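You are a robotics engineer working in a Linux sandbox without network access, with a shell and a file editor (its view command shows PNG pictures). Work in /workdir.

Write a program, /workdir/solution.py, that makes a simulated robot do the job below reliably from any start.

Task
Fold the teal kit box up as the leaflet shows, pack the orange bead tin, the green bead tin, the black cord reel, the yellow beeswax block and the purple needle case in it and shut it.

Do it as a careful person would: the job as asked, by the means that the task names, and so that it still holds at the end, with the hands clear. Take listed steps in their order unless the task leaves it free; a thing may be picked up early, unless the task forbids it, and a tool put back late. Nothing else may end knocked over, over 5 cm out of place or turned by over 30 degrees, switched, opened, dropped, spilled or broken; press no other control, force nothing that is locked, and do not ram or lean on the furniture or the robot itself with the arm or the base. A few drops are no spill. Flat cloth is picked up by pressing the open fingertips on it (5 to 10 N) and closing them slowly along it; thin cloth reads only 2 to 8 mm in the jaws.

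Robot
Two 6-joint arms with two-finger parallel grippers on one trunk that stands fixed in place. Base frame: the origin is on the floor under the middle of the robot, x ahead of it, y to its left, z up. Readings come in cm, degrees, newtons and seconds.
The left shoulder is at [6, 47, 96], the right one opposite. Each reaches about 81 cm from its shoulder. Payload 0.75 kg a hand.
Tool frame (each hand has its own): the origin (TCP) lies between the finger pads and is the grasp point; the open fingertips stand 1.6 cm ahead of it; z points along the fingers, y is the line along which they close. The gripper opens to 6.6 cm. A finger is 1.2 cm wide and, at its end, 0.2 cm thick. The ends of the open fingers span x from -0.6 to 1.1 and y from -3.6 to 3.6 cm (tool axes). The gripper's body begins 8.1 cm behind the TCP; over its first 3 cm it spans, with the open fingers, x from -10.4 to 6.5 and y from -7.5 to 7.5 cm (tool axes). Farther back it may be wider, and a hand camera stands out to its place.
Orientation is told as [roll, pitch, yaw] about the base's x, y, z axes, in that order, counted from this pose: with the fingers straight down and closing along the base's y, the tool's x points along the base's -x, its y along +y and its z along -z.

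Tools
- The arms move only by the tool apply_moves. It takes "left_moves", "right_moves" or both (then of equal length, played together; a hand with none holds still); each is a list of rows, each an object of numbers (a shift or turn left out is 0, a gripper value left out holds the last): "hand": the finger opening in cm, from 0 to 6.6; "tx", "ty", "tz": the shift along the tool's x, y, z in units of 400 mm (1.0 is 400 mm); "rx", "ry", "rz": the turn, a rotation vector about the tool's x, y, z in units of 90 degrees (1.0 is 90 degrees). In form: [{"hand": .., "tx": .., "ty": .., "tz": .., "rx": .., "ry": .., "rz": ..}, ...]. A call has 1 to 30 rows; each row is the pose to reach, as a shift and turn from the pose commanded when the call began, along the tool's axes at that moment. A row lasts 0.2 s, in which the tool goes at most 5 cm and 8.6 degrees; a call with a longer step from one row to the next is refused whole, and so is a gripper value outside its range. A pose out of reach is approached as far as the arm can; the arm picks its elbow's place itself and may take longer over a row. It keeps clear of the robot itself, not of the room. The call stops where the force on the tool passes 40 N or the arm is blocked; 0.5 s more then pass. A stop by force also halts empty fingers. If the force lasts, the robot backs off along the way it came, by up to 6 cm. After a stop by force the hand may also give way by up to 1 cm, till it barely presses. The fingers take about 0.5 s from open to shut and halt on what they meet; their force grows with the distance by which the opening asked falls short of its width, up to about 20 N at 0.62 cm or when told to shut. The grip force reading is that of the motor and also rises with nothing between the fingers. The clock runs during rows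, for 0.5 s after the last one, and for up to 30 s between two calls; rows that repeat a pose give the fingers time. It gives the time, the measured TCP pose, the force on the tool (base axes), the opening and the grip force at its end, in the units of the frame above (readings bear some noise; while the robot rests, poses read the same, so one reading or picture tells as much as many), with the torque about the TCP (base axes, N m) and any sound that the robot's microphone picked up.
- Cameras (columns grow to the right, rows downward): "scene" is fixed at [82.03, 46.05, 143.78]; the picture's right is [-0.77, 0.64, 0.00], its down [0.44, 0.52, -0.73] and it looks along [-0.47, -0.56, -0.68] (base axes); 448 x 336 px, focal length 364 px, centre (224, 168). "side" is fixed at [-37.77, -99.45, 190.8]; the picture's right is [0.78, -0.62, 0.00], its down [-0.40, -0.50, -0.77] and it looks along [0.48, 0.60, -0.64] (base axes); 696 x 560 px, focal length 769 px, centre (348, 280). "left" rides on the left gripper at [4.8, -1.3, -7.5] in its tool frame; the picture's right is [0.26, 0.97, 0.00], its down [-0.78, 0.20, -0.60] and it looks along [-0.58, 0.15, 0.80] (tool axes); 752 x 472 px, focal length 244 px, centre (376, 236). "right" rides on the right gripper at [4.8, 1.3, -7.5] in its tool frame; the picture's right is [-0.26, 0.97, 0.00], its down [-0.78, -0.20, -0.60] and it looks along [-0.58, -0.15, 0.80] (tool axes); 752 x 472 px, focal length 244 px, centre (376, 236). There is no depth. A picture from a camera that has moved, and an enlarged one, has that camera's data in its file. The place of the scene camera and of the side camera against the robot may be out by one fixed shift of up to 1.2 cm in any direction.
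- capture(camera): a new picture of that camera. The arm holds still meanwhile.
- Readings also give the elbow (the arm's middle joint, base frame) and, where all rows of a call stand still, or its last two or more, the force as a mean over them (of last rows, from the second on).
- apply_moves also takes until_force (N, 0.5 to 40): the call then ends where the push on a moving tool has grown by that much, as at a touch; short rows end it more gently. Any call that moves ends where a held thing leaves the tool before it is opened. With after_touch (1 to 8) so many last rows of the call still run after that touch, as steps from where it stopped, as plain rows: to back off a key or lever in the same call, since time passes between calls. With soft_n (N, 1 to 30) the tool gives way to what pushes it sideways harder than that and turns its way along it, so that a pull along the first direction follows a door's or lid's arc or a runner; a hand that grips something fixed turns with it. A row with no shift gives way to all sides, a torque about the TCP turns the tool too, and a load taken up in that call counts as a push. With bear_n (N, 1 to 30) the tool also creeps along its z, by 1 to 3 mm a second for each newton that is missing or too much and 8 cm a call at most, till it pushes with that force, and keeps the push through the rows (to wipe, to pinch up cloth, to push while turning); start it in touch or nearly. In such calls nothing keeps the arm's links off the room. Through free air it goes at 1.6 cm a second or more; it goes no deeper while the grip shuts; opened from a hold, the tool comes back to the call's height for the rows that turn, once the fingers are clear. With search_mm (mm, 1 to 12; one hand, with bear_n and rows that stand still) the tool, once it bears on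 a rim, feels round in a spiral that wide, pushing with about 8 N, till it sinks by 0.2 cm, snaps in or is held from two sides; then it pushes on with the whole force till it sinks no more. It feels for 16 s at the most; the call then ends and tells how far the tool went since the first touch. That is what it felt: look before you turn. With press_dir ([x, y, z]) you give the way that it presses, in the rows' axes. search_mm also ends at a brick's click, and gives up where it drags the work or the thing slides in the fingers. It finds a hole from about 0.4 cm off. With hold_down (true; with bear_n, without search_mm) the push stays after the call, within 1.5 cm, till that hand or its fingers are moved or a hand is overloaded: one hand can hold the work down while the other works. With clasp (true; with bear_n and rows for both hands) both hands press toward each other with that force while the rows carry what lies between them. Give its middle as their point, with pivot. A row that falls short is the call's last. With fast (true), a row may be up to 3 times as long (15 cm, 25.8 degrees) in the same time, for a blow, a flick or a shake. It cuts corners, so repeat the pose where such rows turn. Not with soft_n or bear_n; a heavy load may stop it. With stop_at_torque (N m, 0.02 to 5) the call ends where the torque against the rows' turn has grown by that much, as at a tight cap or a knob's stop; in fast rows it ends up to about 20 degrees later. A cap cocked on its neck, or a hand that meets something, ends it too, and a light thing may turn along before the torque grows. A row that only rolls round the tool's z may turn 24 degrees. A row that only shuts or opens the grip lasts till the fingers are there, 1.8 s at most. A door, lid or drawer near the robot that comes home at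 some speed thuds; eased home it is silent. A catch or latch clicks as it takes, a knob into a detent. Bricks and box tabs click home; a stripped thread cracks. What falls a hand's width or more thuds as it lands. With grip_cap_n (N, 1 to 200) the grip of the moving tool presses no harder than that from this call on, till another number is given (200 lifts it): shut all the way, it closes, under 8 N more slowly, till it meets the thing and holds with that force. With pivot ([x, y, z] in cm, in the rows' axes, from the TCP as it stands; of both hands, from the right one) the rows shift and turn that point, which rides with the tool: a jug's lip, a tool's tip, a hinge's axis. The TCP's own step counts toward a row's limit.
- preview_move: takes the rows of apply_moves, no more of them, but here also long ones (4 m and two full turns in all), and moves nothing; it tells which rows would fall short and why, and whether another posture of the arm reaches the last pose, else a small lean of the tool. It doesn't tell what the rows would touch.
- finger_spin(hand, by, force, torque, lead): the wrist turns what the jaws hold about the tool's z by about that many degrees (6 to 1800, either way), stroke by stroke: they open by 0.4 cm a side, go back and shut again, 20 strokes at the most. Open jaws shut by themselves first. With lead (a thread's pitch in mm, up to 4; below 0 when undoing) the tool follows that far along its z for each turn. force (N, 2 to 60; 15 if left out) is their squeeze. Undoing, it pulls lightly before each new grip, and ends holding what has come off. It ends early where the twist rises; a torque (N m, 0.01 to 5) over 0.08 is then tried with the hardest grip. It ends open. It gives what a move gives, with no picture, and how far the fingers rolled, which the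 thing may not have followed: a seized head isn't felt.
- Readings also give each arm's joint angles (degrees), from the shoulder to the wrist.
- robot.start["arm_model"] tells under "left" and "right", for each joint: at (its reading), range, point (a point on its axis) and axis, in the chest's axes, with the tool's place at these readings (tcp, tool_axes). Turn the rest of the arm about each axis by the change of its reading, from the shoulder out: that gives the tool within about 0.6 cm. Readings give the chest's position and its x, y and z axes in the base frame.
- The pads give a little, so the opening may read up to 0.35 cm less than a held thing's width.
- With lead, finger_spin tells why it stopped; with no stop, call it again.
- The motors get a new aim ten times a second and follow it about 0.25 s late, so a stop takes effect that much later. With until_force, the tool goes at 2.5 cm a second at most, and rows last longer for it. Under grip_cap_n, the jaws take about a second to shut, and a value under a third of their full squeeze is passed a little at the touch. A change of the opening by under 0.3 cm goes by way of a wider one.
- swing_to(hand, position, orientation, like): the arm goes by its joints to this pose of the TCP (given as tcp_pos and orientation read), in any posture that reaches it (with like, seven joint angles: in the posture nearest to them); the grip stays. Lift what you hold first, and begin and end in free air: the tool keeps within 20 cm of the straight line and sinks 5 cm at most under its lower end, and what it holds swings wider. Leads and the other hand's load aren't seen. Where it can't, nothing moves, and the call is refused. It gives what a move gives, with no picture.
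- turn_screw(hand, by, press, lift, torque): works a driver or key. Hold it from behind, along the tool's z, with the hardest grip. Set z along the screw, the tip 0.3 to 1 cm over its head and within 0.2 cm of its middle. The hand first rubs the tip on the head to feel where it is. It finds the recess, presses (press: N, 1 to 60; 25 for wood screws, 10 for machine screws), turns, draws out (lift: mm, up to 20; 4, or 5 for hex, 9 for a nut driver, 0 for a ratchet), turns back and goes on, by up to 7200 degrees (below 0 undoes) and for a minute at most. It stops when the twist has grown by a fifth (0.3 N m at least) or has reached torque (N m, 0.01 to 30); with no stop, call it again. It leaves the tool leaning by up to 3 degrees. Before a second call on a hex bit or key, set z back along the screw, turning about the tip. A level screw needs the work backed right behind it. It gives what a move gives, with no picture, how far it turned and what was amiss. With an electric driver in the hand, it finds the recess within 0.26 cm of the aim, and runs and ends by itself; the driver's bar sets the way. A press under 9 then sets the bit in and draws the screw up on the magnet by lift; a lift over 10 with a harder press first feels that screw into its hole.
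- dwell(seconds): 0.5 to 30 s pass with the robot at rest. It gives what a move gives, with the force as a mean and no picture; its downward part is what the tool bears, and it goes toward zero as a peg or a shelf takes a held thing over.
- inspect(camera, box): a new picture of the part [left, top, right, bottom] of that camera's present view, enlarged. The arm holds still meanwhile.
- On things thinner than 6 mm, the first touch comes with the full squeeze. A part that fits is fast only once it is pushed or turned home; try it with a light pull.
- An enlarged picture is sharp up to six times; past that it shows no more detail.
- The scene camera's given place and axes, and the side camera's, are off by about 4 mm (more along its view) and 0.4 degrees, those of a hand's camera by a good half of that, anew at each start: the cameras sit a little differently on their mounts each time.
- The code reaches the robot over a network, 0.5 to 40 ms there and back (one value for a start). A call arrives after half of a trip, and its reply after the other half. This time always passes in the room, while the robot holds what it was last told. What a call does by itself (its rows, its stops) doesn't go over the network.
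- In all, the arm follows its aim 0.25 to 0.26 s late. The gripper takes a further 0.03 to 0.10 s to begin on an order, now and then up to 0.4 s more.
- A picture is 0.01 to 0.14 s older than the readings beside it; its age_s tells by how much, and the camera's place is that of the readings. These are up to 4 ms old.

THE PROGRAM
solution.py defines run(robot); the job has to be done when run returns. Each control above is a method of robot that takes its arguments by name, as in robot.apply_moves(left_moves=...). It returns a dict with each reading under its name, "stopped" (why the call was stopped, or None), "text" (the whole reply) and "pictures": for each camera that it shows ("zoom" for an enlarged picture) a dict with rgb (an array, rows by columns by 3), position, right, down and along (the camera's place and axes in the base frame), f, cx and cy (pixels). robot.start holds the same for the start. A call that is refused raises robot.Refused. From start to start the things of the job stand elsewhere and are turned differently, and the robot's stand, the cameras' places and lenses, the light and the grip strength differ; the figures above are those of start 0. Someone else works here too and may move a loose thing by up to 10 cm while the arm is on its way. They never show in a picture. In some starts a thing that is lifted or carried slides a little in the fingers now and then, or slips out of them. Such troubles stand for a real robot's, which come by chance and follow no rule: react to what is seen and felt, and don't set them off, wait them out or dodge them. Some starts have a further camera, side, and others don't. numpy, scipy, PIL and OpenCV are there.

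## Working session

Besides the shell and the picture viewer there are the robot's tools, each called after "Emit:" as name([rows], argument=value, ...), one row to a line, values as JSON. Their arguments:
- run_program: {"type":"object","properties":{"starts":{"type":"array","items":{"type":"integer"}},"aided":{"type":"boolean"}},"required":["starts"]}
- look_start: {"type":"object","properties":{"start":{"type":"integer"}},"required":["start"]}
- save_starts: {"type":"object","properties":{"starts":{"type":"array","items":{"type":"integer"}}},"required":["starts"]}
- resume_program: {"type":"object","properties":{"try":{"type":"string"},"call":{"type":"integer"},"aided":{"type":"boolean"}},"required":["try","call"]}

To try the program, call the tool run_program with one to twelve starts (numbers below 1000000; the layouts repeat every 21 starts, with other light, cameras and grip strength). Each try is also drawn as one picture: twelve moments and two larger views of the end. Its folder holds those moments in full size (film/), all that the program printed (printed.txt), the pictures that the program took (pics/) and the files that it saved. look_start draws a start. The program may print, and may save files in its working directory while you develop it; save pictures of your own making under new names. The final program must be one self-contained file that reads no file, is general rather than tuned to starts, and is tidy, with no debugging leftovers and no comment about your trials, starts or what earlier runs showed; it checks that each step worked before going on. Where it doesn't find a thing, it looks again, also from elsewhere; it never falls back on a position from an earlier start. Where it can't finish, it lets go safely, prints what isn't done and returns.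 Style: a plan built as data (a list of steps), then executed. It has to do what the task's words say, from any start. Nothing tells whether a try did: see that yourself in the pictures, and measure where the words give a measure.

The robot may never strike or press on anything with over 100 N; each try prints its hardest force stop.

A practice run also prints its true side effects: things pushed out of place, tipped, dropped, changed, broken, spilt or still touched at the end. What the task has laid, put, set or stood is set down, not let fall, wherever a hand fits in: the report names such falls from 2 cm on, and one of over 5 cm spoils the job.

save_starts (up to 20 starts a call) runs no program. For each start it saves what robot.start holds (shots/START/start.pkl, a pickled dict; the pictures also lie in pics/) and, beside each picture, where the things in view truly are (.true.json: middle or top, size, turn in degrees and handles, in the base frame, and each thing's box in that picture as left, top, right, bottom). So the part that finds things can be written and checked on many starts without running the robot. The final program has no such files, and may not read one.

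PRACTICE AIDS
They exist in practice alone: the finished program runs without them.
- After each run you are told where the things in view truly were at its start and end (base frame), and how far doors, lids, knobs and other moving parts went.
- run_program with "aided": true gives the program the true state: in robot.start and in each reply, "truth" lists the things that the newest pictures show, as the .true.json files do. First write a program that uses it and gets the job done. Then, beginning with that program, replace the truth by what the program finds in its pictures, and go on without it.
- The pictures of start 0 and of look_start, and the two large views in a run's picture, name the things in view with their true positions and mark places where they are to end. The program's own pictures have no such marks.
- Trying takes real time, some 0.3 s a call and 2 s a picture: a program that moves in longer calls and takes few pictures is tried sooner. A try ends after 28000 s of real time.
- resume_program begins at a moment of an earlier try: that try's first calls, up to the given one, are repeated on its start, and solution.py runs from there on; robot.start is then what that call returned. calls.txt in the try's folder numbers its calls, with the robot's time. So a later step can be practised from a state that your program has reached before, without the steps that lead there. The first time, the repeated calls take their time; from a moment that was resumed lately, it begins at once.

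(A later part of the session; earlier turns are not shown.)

```bash
cd /workdir && wc -l src/* && cat src/e_job.py
```

```text
   350 src/a_core.py
   341 src/b_box.py
   269 src/c_room.py
   681 src/d_tasks.py
   573 src/e_job.py
  2214 total


# ---------------------------------------------------------------- where the box can stand

GRID = np.mgrid[28:59:2, -2:47:2, -180:180:10]
PLACES = GRID.reshape(3, -1).T.astype(float)
PARKS = {'left': Way(np.array([28.0, 48, 108]), FINGERS_DOWN, ZERO),
         'right': Way(np.array([30.0, -46, 108]), FINGERS_DOWN, ZERO)}


def grid_links():
    """Pairs of neighbouring places, and how far the card shifts and turns between them."""
    cells, links = np.indices(GRID.shape[1:]).reshape(3, -1).T, []
    for step in np.mgrid[-1:2, -1:2, -1:2].reshape(3, -1).T[14:]:
        ends = cells + step
        ends[:, 2] %= GRID.shape[3]
        keep = np.flatnonzero(np.all((ends >= 0) & (ends < GRID.shape[1:]), 1))
        links.append((keep, np.ravel_multi_index(ends[keep].T, GRID.shape[1:]), np.tile(step * [2, 2, 2.5], (len(keep), 1))))
    return [np.concatenate(part) for part in zip(*links)]


LINKS = grid_links()


BALANCE, SLUGGISHNESS = np.array([0, 4.5]), 170
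WORKPLACE = np.array([38.0, 12.0])
LEANS = (0, -12, 12, -24, 24, -35, 35, -43, 43)


def handles(box):
    """Ways to take hold of the box at the origin: pinching a raised side, or pressing on the flat card."""
    pinches, spots = [], [BALANCE]
    for side, sign in (('left', -1), ('right', 1)):
        if box[side + ' side'] > 45:
            spot = along_card((2.8, box[side + ' side']), face=0)
            pinches += [Way(on_table(((8.65 + spot[0]) * sign, 1), spot[1]), aim_tool(-UP, X * flip), grip=0) for flip in (1, -1)]
        elif box[side + ' side'] < 8:
            spots += [(10.7 * sign, -8.6), (10.7 * sign, 8.4)]
    return pinches + [Way(on_table(spot, CARD), aim_tool(-UP, Y * flip), grip=0.8)
                      for spot in spots for flip in (1, -1) if len(pinches) < 4]


def trailing(hold):
    """The links that flat card follows when it is dragged by one spot, and so trails behind it."""
    first, _, step = LINKS
    spot, spin = hold.point[:2], np.radians(step[:, 2] * 4)
    lever = spot - BALANCE
    arm = (lever @ [1, 1j]) * np.exp(1j * (np.radians(PLACES[first, 2]) + spin / 2))
    swing = np.imag(np.conj(arm) * (step[:, :2] @ [1, 1j])) + spin * (lever @ spot)
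    return abs(swing / (lever @ lever + SLUGGISHNESS) - spin) < 0.035


# ---------------------------------------------------------------- the job

class Job:
    """What is known about the box, the things and the room, and the moves that all tasks share."""

    def __init__(self, robot):
        self.robot, self.room = robot, Room()
        self.left, self.right = self.arms = Arm(robot, 'left'), Arm(robot, 'right')
        self.left.other, self.right.other = self.right, self.left
        self.box, self.things, self.views, self.maps = None, {}, [], {}
        self.parked, self.stuck, self.astray = set(), set(), set()
        self.active = self.left

    def note(self, *values):
        pass

    # ------------------------------------------------------------ getting about

    def travel(self, arm, way, alone=True):
        """Goes by the joints to a waypoint in free air, over the lowest arch that clears everything."""
        other = arm.other
        if alone and other.side not in self.parked:
            self.travel(other, PARKS[other.side], alone=False)
            self.parked.add(other.side)
        self.parked.discard(arm.side)
        self.active = arm
        first, last, routes = arm.joints, inverse(arm.side, way.tcp, way.rot)[0], []
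        for before, after in ((0, 0), (0, 7), (7, 0), (7, 7), (0, 16), (16, 0), (16, 16), (28, 28)):
            corners = [first, first - np.radians(before) * np.eye(6)[1], last - np.radians(after) * np.eye(6)[1], last]
            poses = [forward(arm.side, q)[:2] for q in densify(corners, 0.16)]
            room = self.room.clearance(arm.side, *map(np.array, zip(*poses)), self.box)
            spare = min(0, room.min() - min(2, room[0], room[-1]) + 0.3)
            routes.append((spare, [corners[i] for i, lift in ((1, before), (2, after)) if lift]))
            if spare == 0:
                break
        for q in max(routes, key=lambda route: route[0])[1]:
            arm.swing(Way(*forward(arm.side, q)[:2], ZERO))
        arm.swing(way._replace(grip=None, force=ZERO))

    def let_go(self):
        """Opens both hands where they are and draws them back clear of the box."""
        top = self.box.points(EDGES)[:, 2].max() - TABLE if self.box else 0
        for arm in self.arms[::-1]:
            for _ in range(2 * (arm.side not in self.parked)):
                try:
                    arm.rise(arm.way.point[2] - TABLE + 1.2)
                    arm.move(arm.way.shifted(-5 * arm.way.rot[:, 2]))
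                    arm.rise(max(12, top + 4))
                    break
                except Trouble:
                    continue

    # ------------------------------------------------------------ looking

    def shoot(self, arm, points=None):
        if arm.width < WIDE - 0.2:
            arm.move(arm.way.opened(WIDE), hold=1)
        if points is None:
            return View(self.robot.capture(camera=arm.side)['pictures'][arm.side], arm)
        return View(self.robot.inspect(camera=arm.side, box=zoom_box(arm, points))['pictures']['zoom'], arm)

    def visit(self, lookouts, score):
        """Goes to the best lookout that the arm finds a way to."""
        for _ in range(4):
            best = score.argmax()
            try:
                self.travel(lookouts.arm, lookouts.way(best))
                return best
            except Trouble:
                score = score - 9 * (norm(lookouts.joints - lookouts.joints[best], axis=1) < 0.5)
        raise Trouble(f'the {lookouts.arm.side} hand gets to no place to look from')

    def scan(self, arm, area, views, count):
        """Adds pictures until each point of an area has been seen twice from nearby, or for `count` times."""
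        spots = area[np.linspace(0, len(area) - 1, 9).astype(int)]
        lookouts = Lookouts(arm, self.room, self.box, spots, (32, 42), (0, 22))
        sees = lookouts.sees(area) & (norm(area - lookouts.eyes[:, None], axis=2) < 48)
        for _ in range(count):
            seen = sum((np.isfinite(view.colours(area[None])[0, :, 0]) & (norm(area - view.eye, axis=1) < 48)
                        for view in views), np.zeros(len(area)))
            gain = sees @ np.clip(2 - seen, 0, 2) ** 2 / len(area)
            if gain.max() < 0.04:
                break
            self.visit(lookouts, gain - 0.02 * lookouts.effort)
            views.append(self.shoot(arm))

    @staticmethod
    def match_blank(guesses, view):
        """The best fit of the flat blank to one picture whose camera may be well off."""
        fits = []
        for guess in guesses:
            box = refine(guess, [view], guess.state, FLAT_DOUBT, (2.5, 1.6, 0.8, 0.4, 0.2, 0.15), wobble=LOOSE_CAMERA)[0]
            found, due = agreement(box, [view])
            fits.append((found.sum() - 0.4 * due.sum(), found.sum() / max(due.sum(), 60), box, view.match(box, 0.15)))
            view.wobble = np.zeros(6)
            view.pose_camera()
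        return max(fits, key=lambda fit: fit[0])[1:]

    def find_blank(self):
        """Finds the flat blank, from high above the table."""
        area = grid_points((22, -10), (11, 15), 4, 0).reshape(-1, 3)
        lookouts = Lookouts(self.left, self.room, None, [on_table((43, y)) for y in (6, 16, 26)], (48,), (0, 15, 25))
        score = lookouts.sees(area).mean(1) - 0.1 * lookouts.effort
        for _ in range(5):
            used = self.visit(lookouts, score)
            view, scene = self.shoot(self.left), View(self.robot.capture(camera='scene')['pictures']['scene'])
            guesses = search(Box([42, 18] + [0] * (STATE - 2)), [view, scene], 20)
            share, box, match = self.match_blank([fine for guess in guesses for fine in search(guess, [view], 4, 0)], view)
            if share > 0.65:
                return box, match
            score -= 0.5 * (norm(lookouts.joints - lookouts.joints[used], axis=1) < 1)
        raise Trouble("the flat box isn't to be seen")

    def calibrate(self):
        """Learns the arms' zero errors and the cameras' seats from varied pictures of the blank."""
        self.box, first = self.find_blank()
        matches, points = [first], self.box.points(EDGES[::12])
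        spots = [self.box.at(x, y) for x, y in ((0, 5), (-9, -6), (9, -6), (-8, 17), (8, 17))]
        for arm, distances, slants in ((self.left, (22, 30), (0, 20, 35)), (self.right, (24, 32, 42), (0, 20, 35, 50))):
            lookouts = Lookouts(arm, self.room, self.box, spots, distances, slants)
            worth = lookouts.sees(points).mean(1) / norm(lookouts.eyes - points.mean(0), axis=1)
            novelty, chosen = np.full(len(worth), 2.0), []
            for _ in range(7):
                chosen.append((worth * novelty).argmax())
                novelty = np.minimum(novelty, norm((lookouts.joints - lookouts.joints[chosen[-1]]) * [2, 2, 2, 1.3, 1.6, 0.6], axis=1))
            for i in sorted(chosen, key=lambda i: -lookouts.joints[i, 5] * np.sign(arm.joints[5])):
                self.visit(lookouts, -norm(lookouts.joints - lookouts.joints[i], axis=1))
                view = self.shoot(arm)
                share, _, match = self.match_blank(search(self.box, [view], 8, 10), view)
                matches += [match] * int(share > 0.6)
            if sum(match.view.arm is arm for match in matches) < 3:
                raise Trouble(f"the {arm.side} hand's camera doesn't make out the box")
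        for scale in (3, 1, 0.3, 0.08):
            self.box = adjust(self.box, matches, self.box.state, FLAT_DOUBT, scale, arms=self.arms)[0]
        for arm in self.arms:
            arm.take_stock()
        self.views = [match.view for match in matches]

    def survey(self):
        """Calibrates, maps the table and finds the five things."""
        self.calibrate()
        self.scan(self.right, grid_points((25, -26), (11, 11), 4, 0).reshape(-1, 3), self.views, 4)
        self.scan(self.left, grid_points((28, 18), (12, 10), 4, 0).reshape(-1, 3), self.views, 2)
        self.room.chart(self.views, self.box)
        self.spot(THINGS, self.views)
        for thing in THINGS:
            if thing not in self.things:
                self.seek(thing)
        self.room.rightmost = min(place[1] for place in self.things.values())

    def spot(self, things, views, slack=0):
        """Tells which of these things show in the pictures, and notes where if they are more than `slack` off."""
        top = TopView(views, MAP_POINTS + UP * 1.9, self.room.bare(self.box))
        spots = {thing: spot for thing in things if (spot := spot_thing(thing, top, self.room.usable)) is not None}
        for thing, spot in spots.items():
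            if norm(spot - self.things.get(thing, ZERO)[:2]) > slack:
                like = top.like(thing) * (norm(top.points[..., :2] - spot, axis=2) < thing.radius + 0.3)
                offsets = (top.points[..., :2] - spot) @ [1, 1j]
                self.things[thing] = np.array([*spot, np.degrees(np.angle(np.sum(like * offsets ** 2))) / 2])
        return list(spots)

    def seek(self, thing):
        """Looks for a thing round where it was last seen, then all over the table."""
        last_seen = [place[:2] for other, place in self.things.items() if other is thing]
        for middle in last_seen + [(42, -10), (42, 12), (42, 32), (38, 52)]:
            views = []
            area = grid_points(np.subtract(middle, 16), (9, 9), 4, 0).reshape(-1, 3)
            self.scan(self.left if middle[1] > 5 else self.right, area[(area[:, 0] > 22) & (area[:, 0] < 66)], views, 3)
            if views and self.spot([thing], views):
                return
        raise Trouble(f"the {thing.name} isn't to be found")

    def look(self, expected=None, looks=1):
        """Fits the model to new pictures; the creases that were worked on may be far from what is expected."""
        expected = expected or {}
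        prior = self.box.folded(expected)
        for _ in range(3):
            if self.look_near(prior, list(expected), looks):
                return
            views = [self.views[-1], View(self.robot.capture(camera='scene')['pictures']['scene'])]
            guesses = [fine for guess in search(prior, views, 24, count=4) for fine in search(guess, views[:1], 4, 10, 1)]
            fits = [fit_box(guess, views[:1], self.doubt(guess, list(expected)))[0] for guess in guesses]
            prior = prior.moved(max(fits, key=lambda fit: merit(fit, views[:1])).place)
        raise Trouble("the box can't be made out")

    @staticmethod
    def doubt(box, worked, bent=3):
        """How far each part of the state may be off."""
        doubt = {name: bent if box[name] > 20 else 3 if abs(box[name]) > 0.5 or bent > 3 else 0.05 for name in NAMES[1:]}
        doubt.update({name: (40, 9)[name == 'inner wall'] for name in worked})
        if box['front wall'] > UPRIGHT:
            doubt.update({name: 1 for name in LOCKED if name != 'front wall' or name not in worked})
        return np.array([3, 3, 10, *doubt.values()], float)

    def look_near(self, prior, worked, looks):
        """Takes pictures of where the box should be until the model fits them; False if it never does."""
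        moved = CARRIED[EDGE_PANEL][:, [NAMES.index(name) for name in worked]].any(1)
        outline, focus = prior.points(EDGES[::10]), prior.points(EDGES[moved | ~moved.any()][::4])
        lookouts = Lookouts(self.left, self.room, prior, [outline.mean(0), (outline.mean(0) + focus.mean(0)) / 2], (30, 37), (0, 17, 32))
        score = (lookouts.sees(outline).mean(1) + lookouts.sees(focus).mean(1) - 0.07 * lookouts.effort
                 - 0.006 * norm(lookouts.eyes - focus.mean(0), axis=1) - 0.5 * lookouts.sights[:, 2])
        self.views = []
        for count in range(4):
            used = self.visit(lookouts, score)
            score -= 0.6 * (lookouts.sights @ lookouts.sights[used] > cos(26))
            self.views = self.views[-2:] + [self.shoot(self.left, outline if count < 2 else None)]
            fits = [fit_box(prior, self.views, self.doubt(prior, worked))]
            if fits[0][2] < 0.8:
                fits += [fit_box(guess, self.views, self.doubt(prior, worked, (3, 9)[count > 1]))
                         for start in [prior] + [self.box] * (count > 0) for guess in search(start, self.views, 12, 30, 1)]
            box, spread, share = max(fits, key=lambda fit: merit(fit[0], self.views))
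            self.note('look', count, share, spread[[SLOT[name] for name in worked]])
            sharp = all(spread[SLOT[name]] < 1.2 + 2 * count for name in worked if name in SEEN_WELL)
            if share > 0.8 - 0.07 * count and sharp and count + 1 >= looks:
                self.update(box.folded(LOCKED) if box['front wall'] > UPRIGHT else box)
                return True
< truncated lines 276-329 >
...ack([PLACES, box.place])) > 0.6
            usable = held[LINKS[0]] & held[LINKS[1]] & (trailing(hold) if hold.grip else True)
            first, last, step = (part[usable] for part in LINKS)
            length = norm(step * [1, 1, 2 if hold.grip else 1], axis=1) * (1 + (arm is self.right))
            links.append((first + k * count, last + k * count, length * (toll[first] + toll[last]) / 4))
            cells = np.flatnonzero(held[:-1])
            links.append((cells + k * count, cells + len(holds) * count, np.full(len(cells), 22.0)))
            if held[-1] and here[cells].min() < 4:
                starts.append(k * count + cells[here[cells].argmin()])
        if not starts:
            raise Trouble('the box is out of reach')
        first, last, cost = (np.concatenate(part) for part in zip(*links))
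        graph = sparse.csr_matrix((cost, (first, last)), shape=(count * (len(holds) + 1),) * 2)
        costs, sources, _ = csgraph.dijkstra(graph, False, starts, return_predecessors=True, min_only=True)
        worth, still = np.zeros(count), np.ones(count, bool)
        for i, task in enumerate(tasks[:7]):
            if task not in self.maps:
                self.maps[task] = np.minimum(self.fitness(task, box, PLACES).max(0), self.room.gap_at(box, PLACES) + 0.5)
            still &= self.maps[task] > (1.2 if i else 0.8)
            worth += still * (22 + 3 * np.minimum(self.maps[task], 3)) * bool(task.course(box, 1))
            box = box.folded(task.outcome)
        worth += (14 * np.minimum(self.maps[tasks[0]], 3) - 1e4 * (self.maps[tasks[0]] <= 0.8) - 3 * toll
                  - 18 * self.crowding(self.workspace(tasks[0]), PLACES))
        totals = costs - np.tile(worth, len(holds) + 1)
        nodes = [totals.argmin()]
        if totals[nodes[0]] > 5e3:
            raise Trouble(f'there is no room to work on the {tasks[0].name}')
        while sources[nodes[0]] >= 0:
            nodes.insert(0, sources[nodes[0]])
        self.note('route', PLACES[nodes[-1] % count], self.maps[tasks[0]][nodes[-1] % count], costs[nodes[-1]], len({node // count for node in nodes}))
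        holds_used, cells = np.divmod(nodes, count)
        return *holds[holds_used[0]], PLACES[cells[np.cumprod(holds_used == holds_used[0]) > 0]], PLACES[cells]

    def slide(self, arm, hold, places):
        """Slides the box through places."""
        first = hold.placed(self.box.place)
        path = [hold.placed(place) for place in places[min(1, len(places) - 1):]]
        self.travel(arm, first.shifted(UP * 7))
        if hold.grip:
            arm.settle(first.shifted(UP * 1.2), within=0.3, tries=1)
            arm.move(first, step=0.5)
            arm.bear(first, press=7, hold=3)
            arm.bear(*path, press=7, hold=3)
            self.note('dragged', hold.point[:2], places[-1], path[-1].point - arm.where().point)
            arm.bear(path[-1].shifted((path[-1].point - arm.where().point) * [1, 1, 0]), press=7, hold=3)
            arm.way = arm.where()
        else:
            arm.move(first.shifted(UP * 4).opened(4.5), first.opened(4.5), hold=1)
            arm.move(first, hold=2)
            if arm.width < 0.08:
                return arm.rise(9)
            arm.move(*[way.shifted(UP * 0.15) for way in [first] + path], angle=7)
            arm.move(path[-1], hold=1)
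            arm.move(path[-1].opened(4.5), hold=1)
        arm.rise(9)
        self.update(self.box.moved(places[-1]))

    def clear_away(self, task, places):
        """Puts aside what is in the way of the box at these places and of the task at the last; tells if anything was."""
        card, workspace = self.box.moved(ZERO).points(FACES), self.workspace(task)
        uses = [(card, place) for place in places[2:]] + [(workspace, places[-1])]
        blocking = {thing: None for points, place in uses for thing, gap in self.gaps(points, place[None]).items() if gap < 0.9}
        taken = np.concatenate([points @ turn(UP * place[2]).T + place * [1, 1, 0] for points, place in [(card, self.box.place)] + uses])
        for thing in blocking:
            if thing in self.stuck:
                raise Trouble(f"the {thing.name} is in the box's way")
            spots = self.free_spots(thing, taken)
            spots[:, 3] += 0.5 * abs(norm(spots[:, :2] - WORKPLACE, axis=1) - task.ASIDE)
            self.note('aside', thing.name, len(spots))
            if not self.transfer(thing, spots, 0):
                self.stuck.add(thing)
        return bool(blocking)

    def make_ready(self, tasks):
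        """Brings the box to a place where the first task can be done, and tells how to do it there."""
        task, self.stuck = tasks[0], set()
        for _ in range(14):
            if not self.ready(task):
                arm, hold, stretch, route = self.choose_route(tasks)
                if not self.clear_away(task, route):
                    self.slide(arm, hold, stretch)
                    self.stuck = set()
            elif not self.clear_away(task, self.box.place[None]):
                return task.choices[self.fitness(task, self.box, self.box.place[None]).argmax()]
            self.look()
        raise Trouble(f"the box doesn't get to a place for the {task.name}")

    # ------------------------------------------------------------ moving the things

    def free_spots(self, thing, taken):
        """Places on the table for a thing, as rows of x, y, direction and cost."""
        spots = grid_points((29, self.room.rightmost), (13, int((66 - self.room.rightmost) / 2.5)), 2.5, 0).reshape(-1, 3)
        others = np.array([on_table(place) for other, place in self.things.items() if other is not thing])
        room = np.minimum.reduce([distance_to(spots, taken) - 1, distance_to(spots, others) - 1.5,
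                                  lookup(self.room.to_clutter, spots) - 1]) - thing.radius
        return np.array([(x, y, angle, -min(spare, 4)) for (x, y, _), spare in zip(spots, room) if spare > 1.5
                         for angle in range(0, 360, 45)]).reshape(-1, 4)

    def onward(self, thing, spots, slots):
        """For each spot, the leeway with which a hand could take a thing on from there to one of its slots."""
        best = np.full(len(spots), -9.0)
        for arm in self.arms:
            for closing, lean in ((closing, lean) for closing in (90, 270) for lean in LEANS):
                ways = [thing.grasp(closing, lean).shifted(UP * height) for height in (0, 7)]
                at_slot = self.room.leeway_at(arm.side, ways, slots).max()
                best = np.maximum(best, np.minimum(at_slot, self.room.leeway_at(arm.side, ways, spots)))
        return best.reshape(-1, 8).max(1).repeat(8) if thing.round else best

    def grasps(self, thing, arm):
        """Ways to grasp the thing where it lies, for the thing at the origin, each with its cost."""
        place, card, options = self.things[thing], KDTree(np.vstack([self.box.points(EDGES), self.box.points(FACES)])), []
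        others = [(spot[:2], other.radius * 0.9) for other, spot in self.things.items() if other is not thing]
        for closing in range(0, 360, 15) if thing.round else (0, 65, 90, 115, 180, 245, 270, 295):
            for lean in LEANS:
                way = thing.grasp(closing, lean)
                spare = self.room.leeway_at(arm.side, [way, way.shifted(UP * 7)], place[None])[0]
                if spare > 0.4:
                    fingers = way.placed(place).tcp + finger_backs(way.grip) @ way.placed(place).rot.T
                    room = min(card.query(fingers)[0].min() - 0.5, *[norm(fingers[:4, :2] - at, axis=1).min() - radius for at, radius in others])
                    awkward = closing % 180 != 90 and not thing.round
                    options.append((abs(lean) / 8 + 4 * awkward + 3 * (abs(lean) > 40) - min(spare, 2.5) - 4 * min(room, 1.2), closing, way))
        return options

    def low_path(self, arm, thing, first, last):
        """Waypoints, bowed round the shoulder, on which a held thing just clears the table, the other things and the card."""
        others = [(*place[:2], TABLE + 2.5, other.radius) for other, place in self.things.items() if other is not thing]
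        obstacles = np.vstack([np.pad(self.box.points(EDGES), ((0, 0), (0, 1))), others])
        path = [first] + between(first, last, 2, 6)
        spokes = np.array([way.point - SHOULDER[arm.side] for way in path]) * [1, 1, 0]
        radii = norm(spokes, axis=1)
        path = [way.shifted(spoke * max(0, min(radii[0], radii[-1], 30) / radius - 1)) for way, spoke, radius in zip(path, spokes, radii)]
        gaps = norm(np.array([way.point for way in path])[:, None, :2] - obstacles[:, :2], axis=2) - obstacles[:, 3]
        heights = obstacles[:, 2] - TABLE + 0.9 - 1.2 * np.maximum(0, gaps - thing.radius - 1.2)
        return [way.shifted(UP * max(1.3, height)).opened(0) for way, height in zip(path, heights.max(1))]

    def choose_transfer(self, thing, targets, floor):
        """The arm, the grasp and the target for the cheapest way of moving a thing to one of the targets."""
        options, passable, place = [], [], self.things[thing]
        for arm in self.arms:
            enough = len(options) + (900 if floor else 70)
            for cost, closing, way in sorted(self.grasps(thing, arm), key=lambda option: option[0]):
                if len(options) > enough:
                    break
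                places = targets[:, :3] - UP * (closing + 90) * thing.round
                spare = self.room.leeway_at(arm.side, [way, way.shifted(UP * 6)], places)
                costs = cost + targets[:, 3] - np.minimum(spare, 2.5) + abs(wrap(places[:, 2] - place[2])) / 120
                if thing.round or closing % 180 == 90 or not floor:
                    options += [(costs[i] + (arm is self.right), arm, way, places[i]) for i in np.argsort(costs) if spare[i] > 0.4][:6]
        for cost, arm, way, target in sorted(options, key=lambda option: option[0])[:150]:
            path = self.low_path(arm, thing, way.placed(place), way.placed(target))
            height = max(each.point[2] for each in path) - way.point[2]
            room = self.room.clearance(arm.side, np.array([w.tcp for w in path]), np.array([w.rot for w in path]), self.box, 0)
            if room.min() > -0.1 and height < 7.5:
                passable.append((cost + height, arm, way, target))
                if len(passable) > 11:
                    break
        return min(passable, key=lambda option: option[0])[1:] if passable else None

    def transfer(self, thing, targets, floor):
        """Moves a thing to the best of some targets; False if no hand can get it to any of them."""
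        for count in range(5):
            choice = len(targets) and (self.choose_transfer(thing, targets, floor) or self.choose_transfer(thing, targets[::23], floor))
            if not choice:
                return False
            arm, way, target = choice
            before = self.things[thing]
            self.travel(arm, way.placed(before).shifted(UP * 7))
            view = self.shoot(arm)
            seen = measure_thing(thing, view, before[:2], self.room.bare(self.box))
            self.note('measured', arm.side, before, seen, target)
            if seen is None:
                in_view = self.spot([thing], [view])
                if not in_view:
                    self.seek(thing)
                if not (in_view and count):
                    continue
                seen = self.things[thing]
            seen[2] = before[2] + wrap(seen[2] - before[2], 90) * (not thing.round)
            self.things[thing] = seen
            if norm(seen[:2] - before[:2]) < 1.5 and abs(seen[2] - before[2]) < 20:
                break
        else:
            raise Trouble(f"the {thing.name} can't be made out")
        self.astray.add(thing)
        self.carry(arm, thing, way.placed(self.things[thing]), way.placed(target), floor)
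        self.astray.remove(thing)
        self.things[thing] = target.copy()
        return True

    def carry(self, arm, thing, pick, put, floor):
        """Picks a thing up, carries it low and sets it down on a floor."""
        path, put = self.low_path(arm, thing, pick, put), put.shifted(UP * floor)
        arm.settle(pick.shifted(UP * 2.6), within=0.15)
        arm.move(pick, step=1, hold=1)
        arm.move(pick.opened(0), hold=3, grip_cap_n=12)
        width, top = arm.width, np.argmax([way.point[2] for way in path]) + 1
        short = np.clip(arm.where().point[2] - pick.point[2], 0, 0.6)
        path = [way.shifted(UP * short) for way in path]
        for ways in ([], path[:1], path[1:top], path[top:]):
            if ways:
                arm.settle(*ways, within=0.2, tries=2, step=3.3)
            self.note('carry', arm.width, short, arm.where().point - arm.way.point, max([0] + [way.point[2] - pick.point[2] for way in ways]))
            if not min(thing.width, thing.height) - 0.6 < arm.width < thing.length + 0.6:
                raise Trouble(f"the {thing.name} isn't in the hand")
        arm.move(put.opened(0), step=1, hold=2)
        arm.move(put.opened(width + 0.9), hold=2, grip_cap_n=200)
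        arm.move(put.shifted(UP * 6).opened(None))
        arm.rise(10)

    # ------------------------------------------------------------ carrying out the plan

    def attempt(self, tasks):
        """One go at the first of the tasks, and a look at what came of it."""
        task = tasks[0]
        try:
            choice = self.make_ready(tasks)
            expected = task.attempt(self, choice) or {}
        except Trouble as trouble:
            print(f'{task.name}: {trouble}')
            self.let_go()
            expected = {}
        self.look({name: expected.get(name, self.box[name]) for name in task.outcome}, task.looks)
        while self.astray:
            self.seek(self.astray.pop())
        task.review(self)

    def carry_out(self, tasks, later):
        """Works on a step's tasks, the handiest first, until all are done."""
        tried = dict.fromkeys(tasks, 0)
        while pending := [task for task in tasks if not task.done(self)]:
            pending.sort(key=lambda task: (tried[task] // task.patience, not tried[task] % task.patience, not self.ready(task)))
            if tried[pending[0]] == pending[0].tries:
                raise Trouble(f"the {pending[0].name} doesn't stay as it should")
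            tried[pending[0]] += 1
            self.attempt(pending + later)


FLAT_DOUBT = np.array([20, 20, 30] + [0.01] * (STATE - 3))
LOOSE_CAMERA = np.array([2, 2, 2, 0.06, 0.06, 0.06])
SEEN_WELL = [name for name in NAMES if name not in ('wall top', 'inner wall', 'flap')]


def run(robot):
    job, plan = Job(robot), make_plan()
    try:
        job.survey()
        while plan:
            job.carry_out(plan[0][1], [task for _, tasks in plan[1:] for task in tasks])
            plan.pop(0)
    except Trouble as trouble:
        print(f'Stopped, because {trouble}. Not done: ' + '; '.join(text for text, _ in plan) + '.')
        job.let_go()
```

```bash
cd /workdir && grep -n "^class \|^def \|^[A-Z_, ]* = " src/d_tasks.py
```

```text
5:class Section:
35:def along_card(*links, face=CARD / 2):
44:SIDES = ('left', 'right')
45:UPRIGHT = 80  # only the tabs keep the front wall steeper than this
46:LOCKED = {'front wall': 89.5, 'wall top': 83, 'inner wall': 96,
50:def sprung_back(peak):
55:class Task:
64:    KEEP_FREE, ASIDE = np.zeros((0, 3)), 43
73:class Fold(Task):
213:class WallTop(Fold):
235:class Ear(Task):
241:    SWEEP = [(136, 6.6, -16, 9), (105, 6.6, -16, 9), (80, 6.6, 3, 10), (76, 6.2, 6, 10), (66, 5.0, 13, 9),
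287:class BackEar(Ear):
292:    PIVOT, STEPS = (3.2, -4.7), (3, 0.35, 5, 2)
293:    SWEEP = [(100, 6.6, 0, 3), (97, 4.9, 0, 7), (94, 4.0, 0, 8), (100, 3.25, 0, 8), (112, 2.85, 0, 8), (124, 2.5, 0, 8)]
304:class SteadiedTask(Task):
345:class FrontTask(SteadiedTask):
346:    CREASE, HOLD_AT, SLANT, PRESS = (0, -6.4), (0, 3.9, CARD), -38, 13
347:    CHAIN = ('front wall', 'wall top', 'inner wall')
350:class RaiseFront(FrontTask):
379:class RollOver(FrontTask):
382:    HINGE, LEAN, DEPTH = np.array([-0.45, 4.75]), -52, 0.6
463:class BackTask(SteadiedTask):
464:    CREASE, HOLD_AT, SLANT, PRESS = (-3.5, 6.4), (5.6, -5.95, 4.5), 54, 12
467:class RaiseBack(BackTask):
474:    KEEP_FREE, ASIDE = grid_points((-39, 10), (27, 21), 3, 0).reshape(-1, 3), 0
513:class Shut(BackTask):
520:    STEEP, PUSH, FIRST, HOLDING = 93, 3, (2.8, 1.7), (128, 2.4, 2.8)
521:    GENTLE = 1.5  # a squeeze that holds the bent flap without bending it farther
522:    BENDING = ((90, 2.8, 2.2), (112, 2.7, 2.6), HOLDING)
523:    ENTERED, HOME = ((-11.9, 5.15), (-9.1, 6.0)), (((-12.8, 5.3), (-9.15, 5.4)), ((-12.9, 5.4), (-9.2, 4.6)))
631:class Pack(Task):
658:def side_panel(side):
663:def wing(side):
668:def make_plan():
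```

```bash
cd /workdir && sed -n 1,345p src/d_tasks.py
```

```text
# ---------------------------------------------------------------- the tasks

class Section:
    """The upright plane across a crease; a spot in it is (outward from the crease, above the table).

    At a positive tilt the hand leans inward and its outer finger is the higher one.
    `flip` is 1 or -1 and tells which way round the hand is turned.
    """

    def __init__(self, box, at, out, flip):
        self.box, self.origin, self.out, self.flip = box, box.at(*at), box.axes @ [*out, 0], flip

    def middle(self, spot, tilt, grip=None, press=0, offset=0):
        rot = turn(np.cross(self.out, UP) * tilt) @ aim_tool(-UP, -self.out * self.flip)
        return Way(self.origin + self.out * spot[0] + UP * spot[1], rot, TIPS + Y * self.flip * offset, grip, -UP * press)

    def inner(self, spot, tilt, width, press=0):
        return self.middle(spot, tilt, width, press, width / 2)

    def outer(self, spot, tilt, width, press=0):
        return self.middle(spot, tilt, width, press, -width / 2)

    def astride(self, inner, outer, press=0):
        line = np.subtract(outer, inner)
        return self.middle(inner + line / 2, bearing(line), norm(line), press)

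    def tips(self, arm):
        """Where the inner and the outer fingertip really are."""
        points = [arm.where(TIPS + Y * self.flip * side * arm.width / 2).point for side in (1, -1)]
        return (np.array(points) - self.origin) @ np.column_stack([self.out, UP])


def along_card(*links, face=CARD / 2):
    """The spot on the card's outer face at the end of (length, angle) links from a crease."""
    spot, direction = np.array([0, CARD / 2]), 0
    for length, angle in links:
        direction += angle
        spot = spot + length * heading(direction)
    return spot + face * heading(direction - 90)


SIDES = ('left', 'right')
UPRIGHT = 80  # only the tabs keep the front wall steeper than this
LOCKED = {'front wall': 89.5, 'wall top': 83, 'inner wall': 96,
          'left side': 89.5, 'right side': 89.5, 'left front ear': 90, 'right front ear': 90}


def sprung_back(peak):
    """The angle at which a crease comes to rest after it was bent this far."""
    return 0.58 * (peak - 13)


class Task:
    """Something to be done to the box, attempted until `done` holds for what the cameras show.

    `course` gives, for each arm, the waypoints that decide where the box has to stand,
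    and `outcome` the angles that the creases should have afterwards. Things in its way
    are put `ASIDE` so far from the middle of the workplace. Of its `tries`, `patience` are made
    in a row before the step's other tasks get a turn; each is judged by at least `looks` pictures.
    """
    choices, outcome, tries, patience, looks = (1, -1), {}, 4, 20, 1
    KEEP_FREE, ASIDE = np.zeros((0, 3)), 43

    def course(self, box, choice):
        return {}

    def review(self, job):
        """Follows up the look after an attempt."""


class Fold(Task):
    """Turns a panel up and well past its goal, so that it springs back to it.

    That takes up to three goes: cracking the flat crease, turning the panel over in a pinch,
    and pressing it down farther than a pinching hand can lean.
    """
    tries, SPAN, STEEP, PINCHED, MARGIN = 10, 6.2, 42, 132, -0.45

    def __init__(self, name, at, out, length, peak, least):
        self.name, self.at, self.out, self.length = name, at, out, length
        self.peak, self.least, self.dwell = peak, least, 0
        self.spans = cycle((self.SPAN, self.SPAN, self.SPAN - 0.3))
        self.outcome = {name: sprung_back(peak)}

    def angle(self, box):
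        return sum(box[name] for name in self.outcome)

    def done(self, job):
        return self.angle(job.box) >= self.least

    def course(self, box, flip):
        section, length, pinched = Section(box, self.at, self.out, flip), self.length, min(self.peak, self.PINCHED)
        return {'left': [section.outer((length + 1, 8), -4, self.SPAN), section.outer((length + 1, 0.3), -22, 4),
                         section.outer((length + 0.5, 0), -4, self.SPAN), section.inner((length - self.SPAN, CARD), self.STEEP, 5.6),
                         section.outer(along_card((length - 1.6, pinched)), pinched - 90, 0.3),
                         *[section.inner((-4.8, CARD), self.STEEP, 2.5)] * (self.peak > pinched)]}

    def attempt(self, job, flip):
        section, angle = Section(job.box, self.at, self.out, flip), self.angle(job.box)
        if angle < 17:
            self.crack(job, section, angle)
            return {self.name: 27}
        if angle < 55 or self.peak <= self.PINCHED:
            peak = self.turn_over(job, section, angle)
        else:
            peak = self.press_over(job, section, angle)
        if peak == self.peak:
            self.least, self.dwell = self.least - 2, min(30, self.dwell + 10)
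        return {self.name: sprung_back(peak)}

    def crack(self, job, section, angle):
        """The inner finger holds the card down; the outer one bears on the edge and levers it up."""
        arm, span = job.left, next(self.spans)
        edge = along_card((self.length, angle))[0]
        reach, tilt = edge + 0.6, -2.4
        job.travel(arm, section.outer((reach, 8), -4.5, span))
        arm.move(section.outer((reach, 1), -4.5, span))
        arm.move(section.outer((reach, 0.15), -4.5, span), step=0.4, hold=1)
        arm.bear(section.outer((reach, 0), -4.5, span), press=2, hold=2)
        for nudge in (1.2, 0.5, 0.5, 0.5):
            if section.tips(arm)[1, 0] < edge:
                break
            arm.bear(*[section.outer((reach - nudge * t, 0), -4.5, span) for t in (0.3, 0.6, 1)], press=2, hold=2)
            reach -= nudge
        pin = (reach - span, CARD)
        arm.bear(section.outer((reach, 0), -3.4, span), section.inner(pin, tilt, span), press=10, hold=1)
        for steepest in (14, self.STEEP) if angle < 6 else (self.STEEP,):
            for _ in range(3):
                arm.bear(section.inner(pin, tilt, span), press=20, hold=3)
                step = np.diff(section.tips(arm)[:, 1])[0] + CARD - 0.02
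                if abs(step) < 0.05:
                    break
                tilt -= np.clip(np.degrees(step / span), -1, 1)
            arm.bear(section.inner(pin, tilt, span).opened(edge + self.MARGIN), press=20, hold=5, grip_cap_n=12)
            job.note('shut', section.tips(arm))
            behind = span - self.length
            arm.bear(*[section.inner((pin[0], CARD + 0.2 * sin(max(t, 0))), t,
                                     behind * cos(t) + np.sqrt(self.length ** 2 - (behind * sin(t)) ** 2)).opened(None)
                       for t in (*(tilt + np.arange(0.7, 3, 0.7)), *np.arange(2, steepest + 2.5, 2.5))], press=20, hold=4)
            job.note('tilt', section.tips(arm))
            pin = (section.tips(arm)[0, 0], CARD)
            if steepest < self.STEEP:
                arm.bear(section.inner(pin, steepest, WIDE), section.inner(pin, tilt + 1, WIDE), press=20, hold=1)
                span = WIDE
        arm.bear(arm.way.opened(None), press=5, hold=3)
        arm.bear(*[section.inner(pin, self.STEEP, width) for width in np.linspace(arm.width, WIDE, 6)], press=5)
        arm.rise(9)

    def turn_over(self, job, section, angle):
        """Scoops up the raised edge, pinches the panel, turns it and eases it back."""
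        arm, edge, peak = job.left, along_card((self.length, angle)), min(self.peak, self.PINCHED)
        first = np.clip(angle + 35, 68, 90)
        low, tilt = max(0.3, edge[1] - 1.9 * sin(first)), first - 90
        hold_at = self.length - (edge[1] - low) / sin(first)
        scoop = (edge[0] - (edge[1] - low) / np.tan(np.radians(first - 5)) - 0.2, low)

        def pinched(at_angle, force):
            return section.outer(along_card((hold_at, at_angle)), at_angle - 90, 0.3, force).opened(0)

        job.travel(arm, section.outer(edge + (1.5, 6), tilt, 4))
        arm.move(section.outer((edge[0] + 1.2, edge[1] + 3), tilt, 4), section.outer((edge[0] + 1, low + 1.2), tilt, 4))
        arm.move(section.outer((edge[0] + 0.6, low), tilt, 4), section.outer(scoop, tilt, 4), step=0.4, hold=1)
        job.note('scoop', section.tips(arm))
        arm.move(*[section.outer(scoop, tilt, width) for width in (3.1, 2.2, 1.4)],
                 section.outer(np.add(scoop, (0, 0.2)), tilt, 1).opened(0), hold=1, grip_cap_n=200)
        job.note('grip', section.tips(arm))
        arm.move(*[pinched(a, 3) for a in np.linspace(first, peak, 9)], hold=1)
        job.note('turned', section.tips(arm))
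        if self.dwell and peak == self.peak:
            arm.wait(self.dwell)
        arm.move(*[pinched(a, 1) for a in np.linspace(peak, sprung_back(peak) + 8, 8)])
        arm.move(pinched(sprung_back(peak) + 8, 0).opened(4.5), hold=1)
        arm.rise(9)
        return peak

    def press_over(self, job, section, angle):
        """The inner finger holds the card down far behind the crease; the outer one closes on the panel."""
        arm, edge, peak = job.left, along_card((self.length, angle)), self.peak
        pin = (max(edge[0] + 0.3 - WIDE, -5), CARD)
        angles = np.linspace(angle, peak, 80)
        edges = np.array([along_card((self.length, a)) for a in angles]) - pin
        up_pad = np.interp(angles, [angle, angle + 30], [edges[0, 1], 1.2])
        tilts = np.minimum(self.STEEP, bearing(edges.T) - np.degrees(np.arcsin(up_pad / norm(edges, axis=1))))
        by_pad = np.sum(edges.T * (heading(tilts) - 0.087 * heading(tilts + 90)), 0)
        by_tip = np.sum(edges.T * heading(angles - 90), 0) / np.maximum(0.5, cos(angles - 90 - tilts))
        widths = np.where(angles > tilts + 85, np.maximum(by_pad, by_tip), by_pad)
        rows = np.cumsum(np.maximum(abs(np.gradient(tilts)) / 2.5, abs(np.gradient(widths)) / 0.2))
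        picks, narrowest = np.searchsorted(rows, np.arange(rows[-1], 0, -1)[::-1]), widths[-1] - 0.3
        grips = narrowest + np.floor(np.maximum(0, widths - 0.66 - narrowest) / GRIP_STEP) * GRIP_STEP

        above = section.outer((edge[0] + 0.6, 8), 0, WIDE)
        job.travel(arm, above)
        arm.move(above, section.outer((edge[0] + 0.6, 1.5), 0, WIDE))
        arm.move(section.inner((pin[0], 0.45), 0, WIDE), step=0.5, hold=1)
        arm.bear(section.inner(pin, 0, WIDE), press=18, hold=3)
        arm.bear(section.inner(pin, 0, widths[0]).opened(grips[0]), press=18, hold=1, grip_cap_n=18)
        job.note('shut', section.tips(arm))
        arm.bear(*[section.inner((pin[0], CARD + 0.2 * sin(tilts[i])), tilts[i], widths[i]).opened(grips[i]) for i in picks],
                 press=18, hold=4)
        job.note('stroke', widths[-1], section.tips(arm))
        if self.dwell:
            arm.wait(self.dwell)
        pin = (section.tips(arm)[0, 0], CARD)
        arm.bear(arm.way.opened(None), press=10, hold=2)
        arm.bear(*[section.inner(pin, tilts[-1], width) for width in np.arange(WIDE, arm.width, -0.6)[::-1]],
                 section.inner(pin, 12, WIDE), press=10, hold=1)
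        arm.rise(9)
        return peak


class WallTop(Fold):
    """Works the crease above the front wall, as only its spring drives the tabs into their slots later.

    The inner wall's own crease has to stay stiff for that, so the panel is pressed over by its edge, never pinched.
    """
    tries, PINCHED, MARGIN, pressed = 14, 70, 0.5, False

    def __init__(self):
        super().__init__('wall top', (0, -10.7), (0, -1), 4.8, 122, 51)
        self.outcome = {'wall top': 56, 'inner wall': 0}

    def attempt(self, job, flip):
        section, angle = Section(job.box, self.at, self.out, flip), self.angle(job.box)
        self.pressed = angle > (33 if self.pressed else 22)
        if not self.pressed:
            self.crack(job, section, angle)
            return {'wall top': 10 + angle, 'inner wall': 0}
        self.press_over(job, section, angle)
        self.least -= angle > 42
        return self.outcome


class Ear(Task):
    """One fingertip stands on the base like a compass's point; the other sweeps the ear in.

    A row of `SWEEP` is the second finger's direction and distance from the first, and the hand's lean and tilt.
    """
    tries, PIVOT, STEPS = 7, (1.7, -4.0), (5.1, 0.48, 5, 4.1)
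    SWEEP = [(136, 6.6, -16, 9), (105, 6.6, -16, 9), (80, 6.6, 3, 10), (76, 6.2, 6, 10), (66, 5.0, 13, 9),
             (56, 3.7, 16, 9), (43, 2.0, 18, 8), (27, 0.6, 20, -4)]

    def __init__(self, side, end, least=73, dwell=0):
        self.name, self.least, self.dwell, self.sweep = f'{side} {end} ear', least, dwell, np.array(self.SWEEP)
        self.corner = np.array([-1 if side == 'left' else 1, -1 if end == 'front' else 1])
        self.outcome = {self.name: least + 4}

    def done(self, job):
        return job.box[self.name] >= self.least

    def ways(self, box, flip):
        inward, onward = box.axes @ X * -self.corner[0], box.axes @ Y * self.corner[1]
        pivot = box.at(*self.corner * (8.65, 6.1)) + inward * self.PIVOT[0] + onward * self.PIVOT[1]
        ways = []
        for angle, width, lean, tilt in densify(self.sweep, self.STEPS):
            out, ahead = inward * cos(angle) + onward * sin(angle), inward * sin(angle) - onward * cos(angle)
            rot = turn(np.cross(out, UP) * tilt) @ turn(np.cross(UP, ahead) * lean) @ aim_tool(-UP, -out * flip)
            ways.append(Way(pivot + UP * (0.3 + 0.6 * abs(sin(lean))), rot, TIPS + Y * flip * width / 2, width))
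        return ways

    def course(self, box, flip):
        ways = self.ways(box, flip)
        return {'left': [ways[0].shifted(UP * 8), *ways[::6], ways[-1]]}

    def attempt(self, job, flip):
        angle = job.box[self.name]
        return self.turn_in(job, self.ways(job.box, flip)[0 if angle < 15 else min(10, int(angle / 9)):])

    def turn_in(self, job, ways):
        arm = job.left
        job.travel(arm, ways[0].shifted(UP * 8))
        arm.settle(ways[0].shifted(UP * 1.2), within=0.25, tries=1)
        arm.move(ways[0], step=0.6, hold=1)
        arm.bear(ways[0], press=20, hold=3)
        job.note('down', (arm.where(ways[0].tip).point - ways[0].point) @ job.box.axes)
        arm.bear(*ways[1:], press=20, hold=2)
        job.note('swept', (arm.where(ways[-1].tip).point - ways[-1].point) @ job.box.axes)
        if self.dwell:
            arm.wait(self.dwell)
        arm.bear(*ways[:-13:-1], press=14)
        arm.rise(9)
        self.least, self.dwell = self.least - 1.5, min(30, self.dwell + 12)
        return self.outcome


class BackEar(Ear):
    """Takes a back ear farther in than a right angle, as it would jam on the rising back wall otherwise.

    This needs the sides held fast by the front wall. The compass's point stands out of the ear's way.
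    """
    PIVOT, STEPS = (3.2, -4.7), (3, 0.35, 5, 2)
    SWEEP = [(100, 6.6, 0, 3), (97, 4.9, 0, 7), (94, 4.0, 0, 8), (100, 3.25, 0, 8), (112, 2.85, 0, 8), (124, 2.5, 0, 8)]

    def __init__(self, side, least=87):
        super().__init__(side, 'back', least, 10)

    def attempt(self, job, flip):
        ways = self.ways(job.box, flip)
        self.sweep[-1, 0] = min(138, self.sweep[-1, 0] + 5)
        return self.turn_in(job, ways)


class SteadiedTask(Task):
    """Work for the left hand at a crease, while the right hand holds the box down from the other end."""

    def hold(self, box):
        along = box.axes @ [0, sin(self.SLANT), -cos(self.SLANT)]
        rot = max((aim_tool(along, box.axes @ X * flip) for flip in (1, -1)), key=lambda rot: rot[2, 0])
        return Way(box.at(*self.HOLD_AT), rot, TIPS - X * 0.6, 3.5)

    def section(self, box, flip):
        return Section(box, self.CREASE, (0, np.sign(self.CREASE[1])), flip)

    def course(self, box, flip):
        hold = self.hold(box)
        return {'right': [hold.shifted(UP * 4 - 3 * hold.rot[:, 2]), hold], 'left': self.left_course(self.section(box, flip))}

    def attempt(self, job, flip):
        arm, hold = job.right, self.hold(job.box)
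        job.travel(arm, hold.shifted(UP * 4 - 3 * hold.rot[:, 2]))
        for _ in range(3):
            arm.settle(hold.shifted(UP * 0.8), within=0.08, tries=4)
            arm.move(hold.pushing(-UP * self.PRESS), hold=2)
            job.note('hold', arm.where(hold.tip).point - hold.point, arm.load)
            if arm.where(hold.tip).point[2] > hold.point[2] - 0.8:
                break
            arm.move(hold.shifted(UP * 0.8))
            hold = hold.shifted(job.box.axes @ Y * 0.45)
        else:
            raise Trouble('the right hand finds no hold on the box')
        expected = self.work(job, self.section(job.box, flip))
        self.leave(job)
        return expected or self.outcome

    @staticmethod
    def leave(job, aside=0):
        """Takes the right hand off the box, if it is still there."""
        hold = job.right.way.pushing(ZERO)
        if job.right.way.force.any():
            clear = hold.shifted(UP * 1.2 - 5 * hold.rot[:, 2])
            job.right.move(hold.shifted(UP * 0.8), clear, clear.shifted(np.array([0.3, -1, 0.2]) * aside), step=4)


class FrontTask(SteadiedTask):
```

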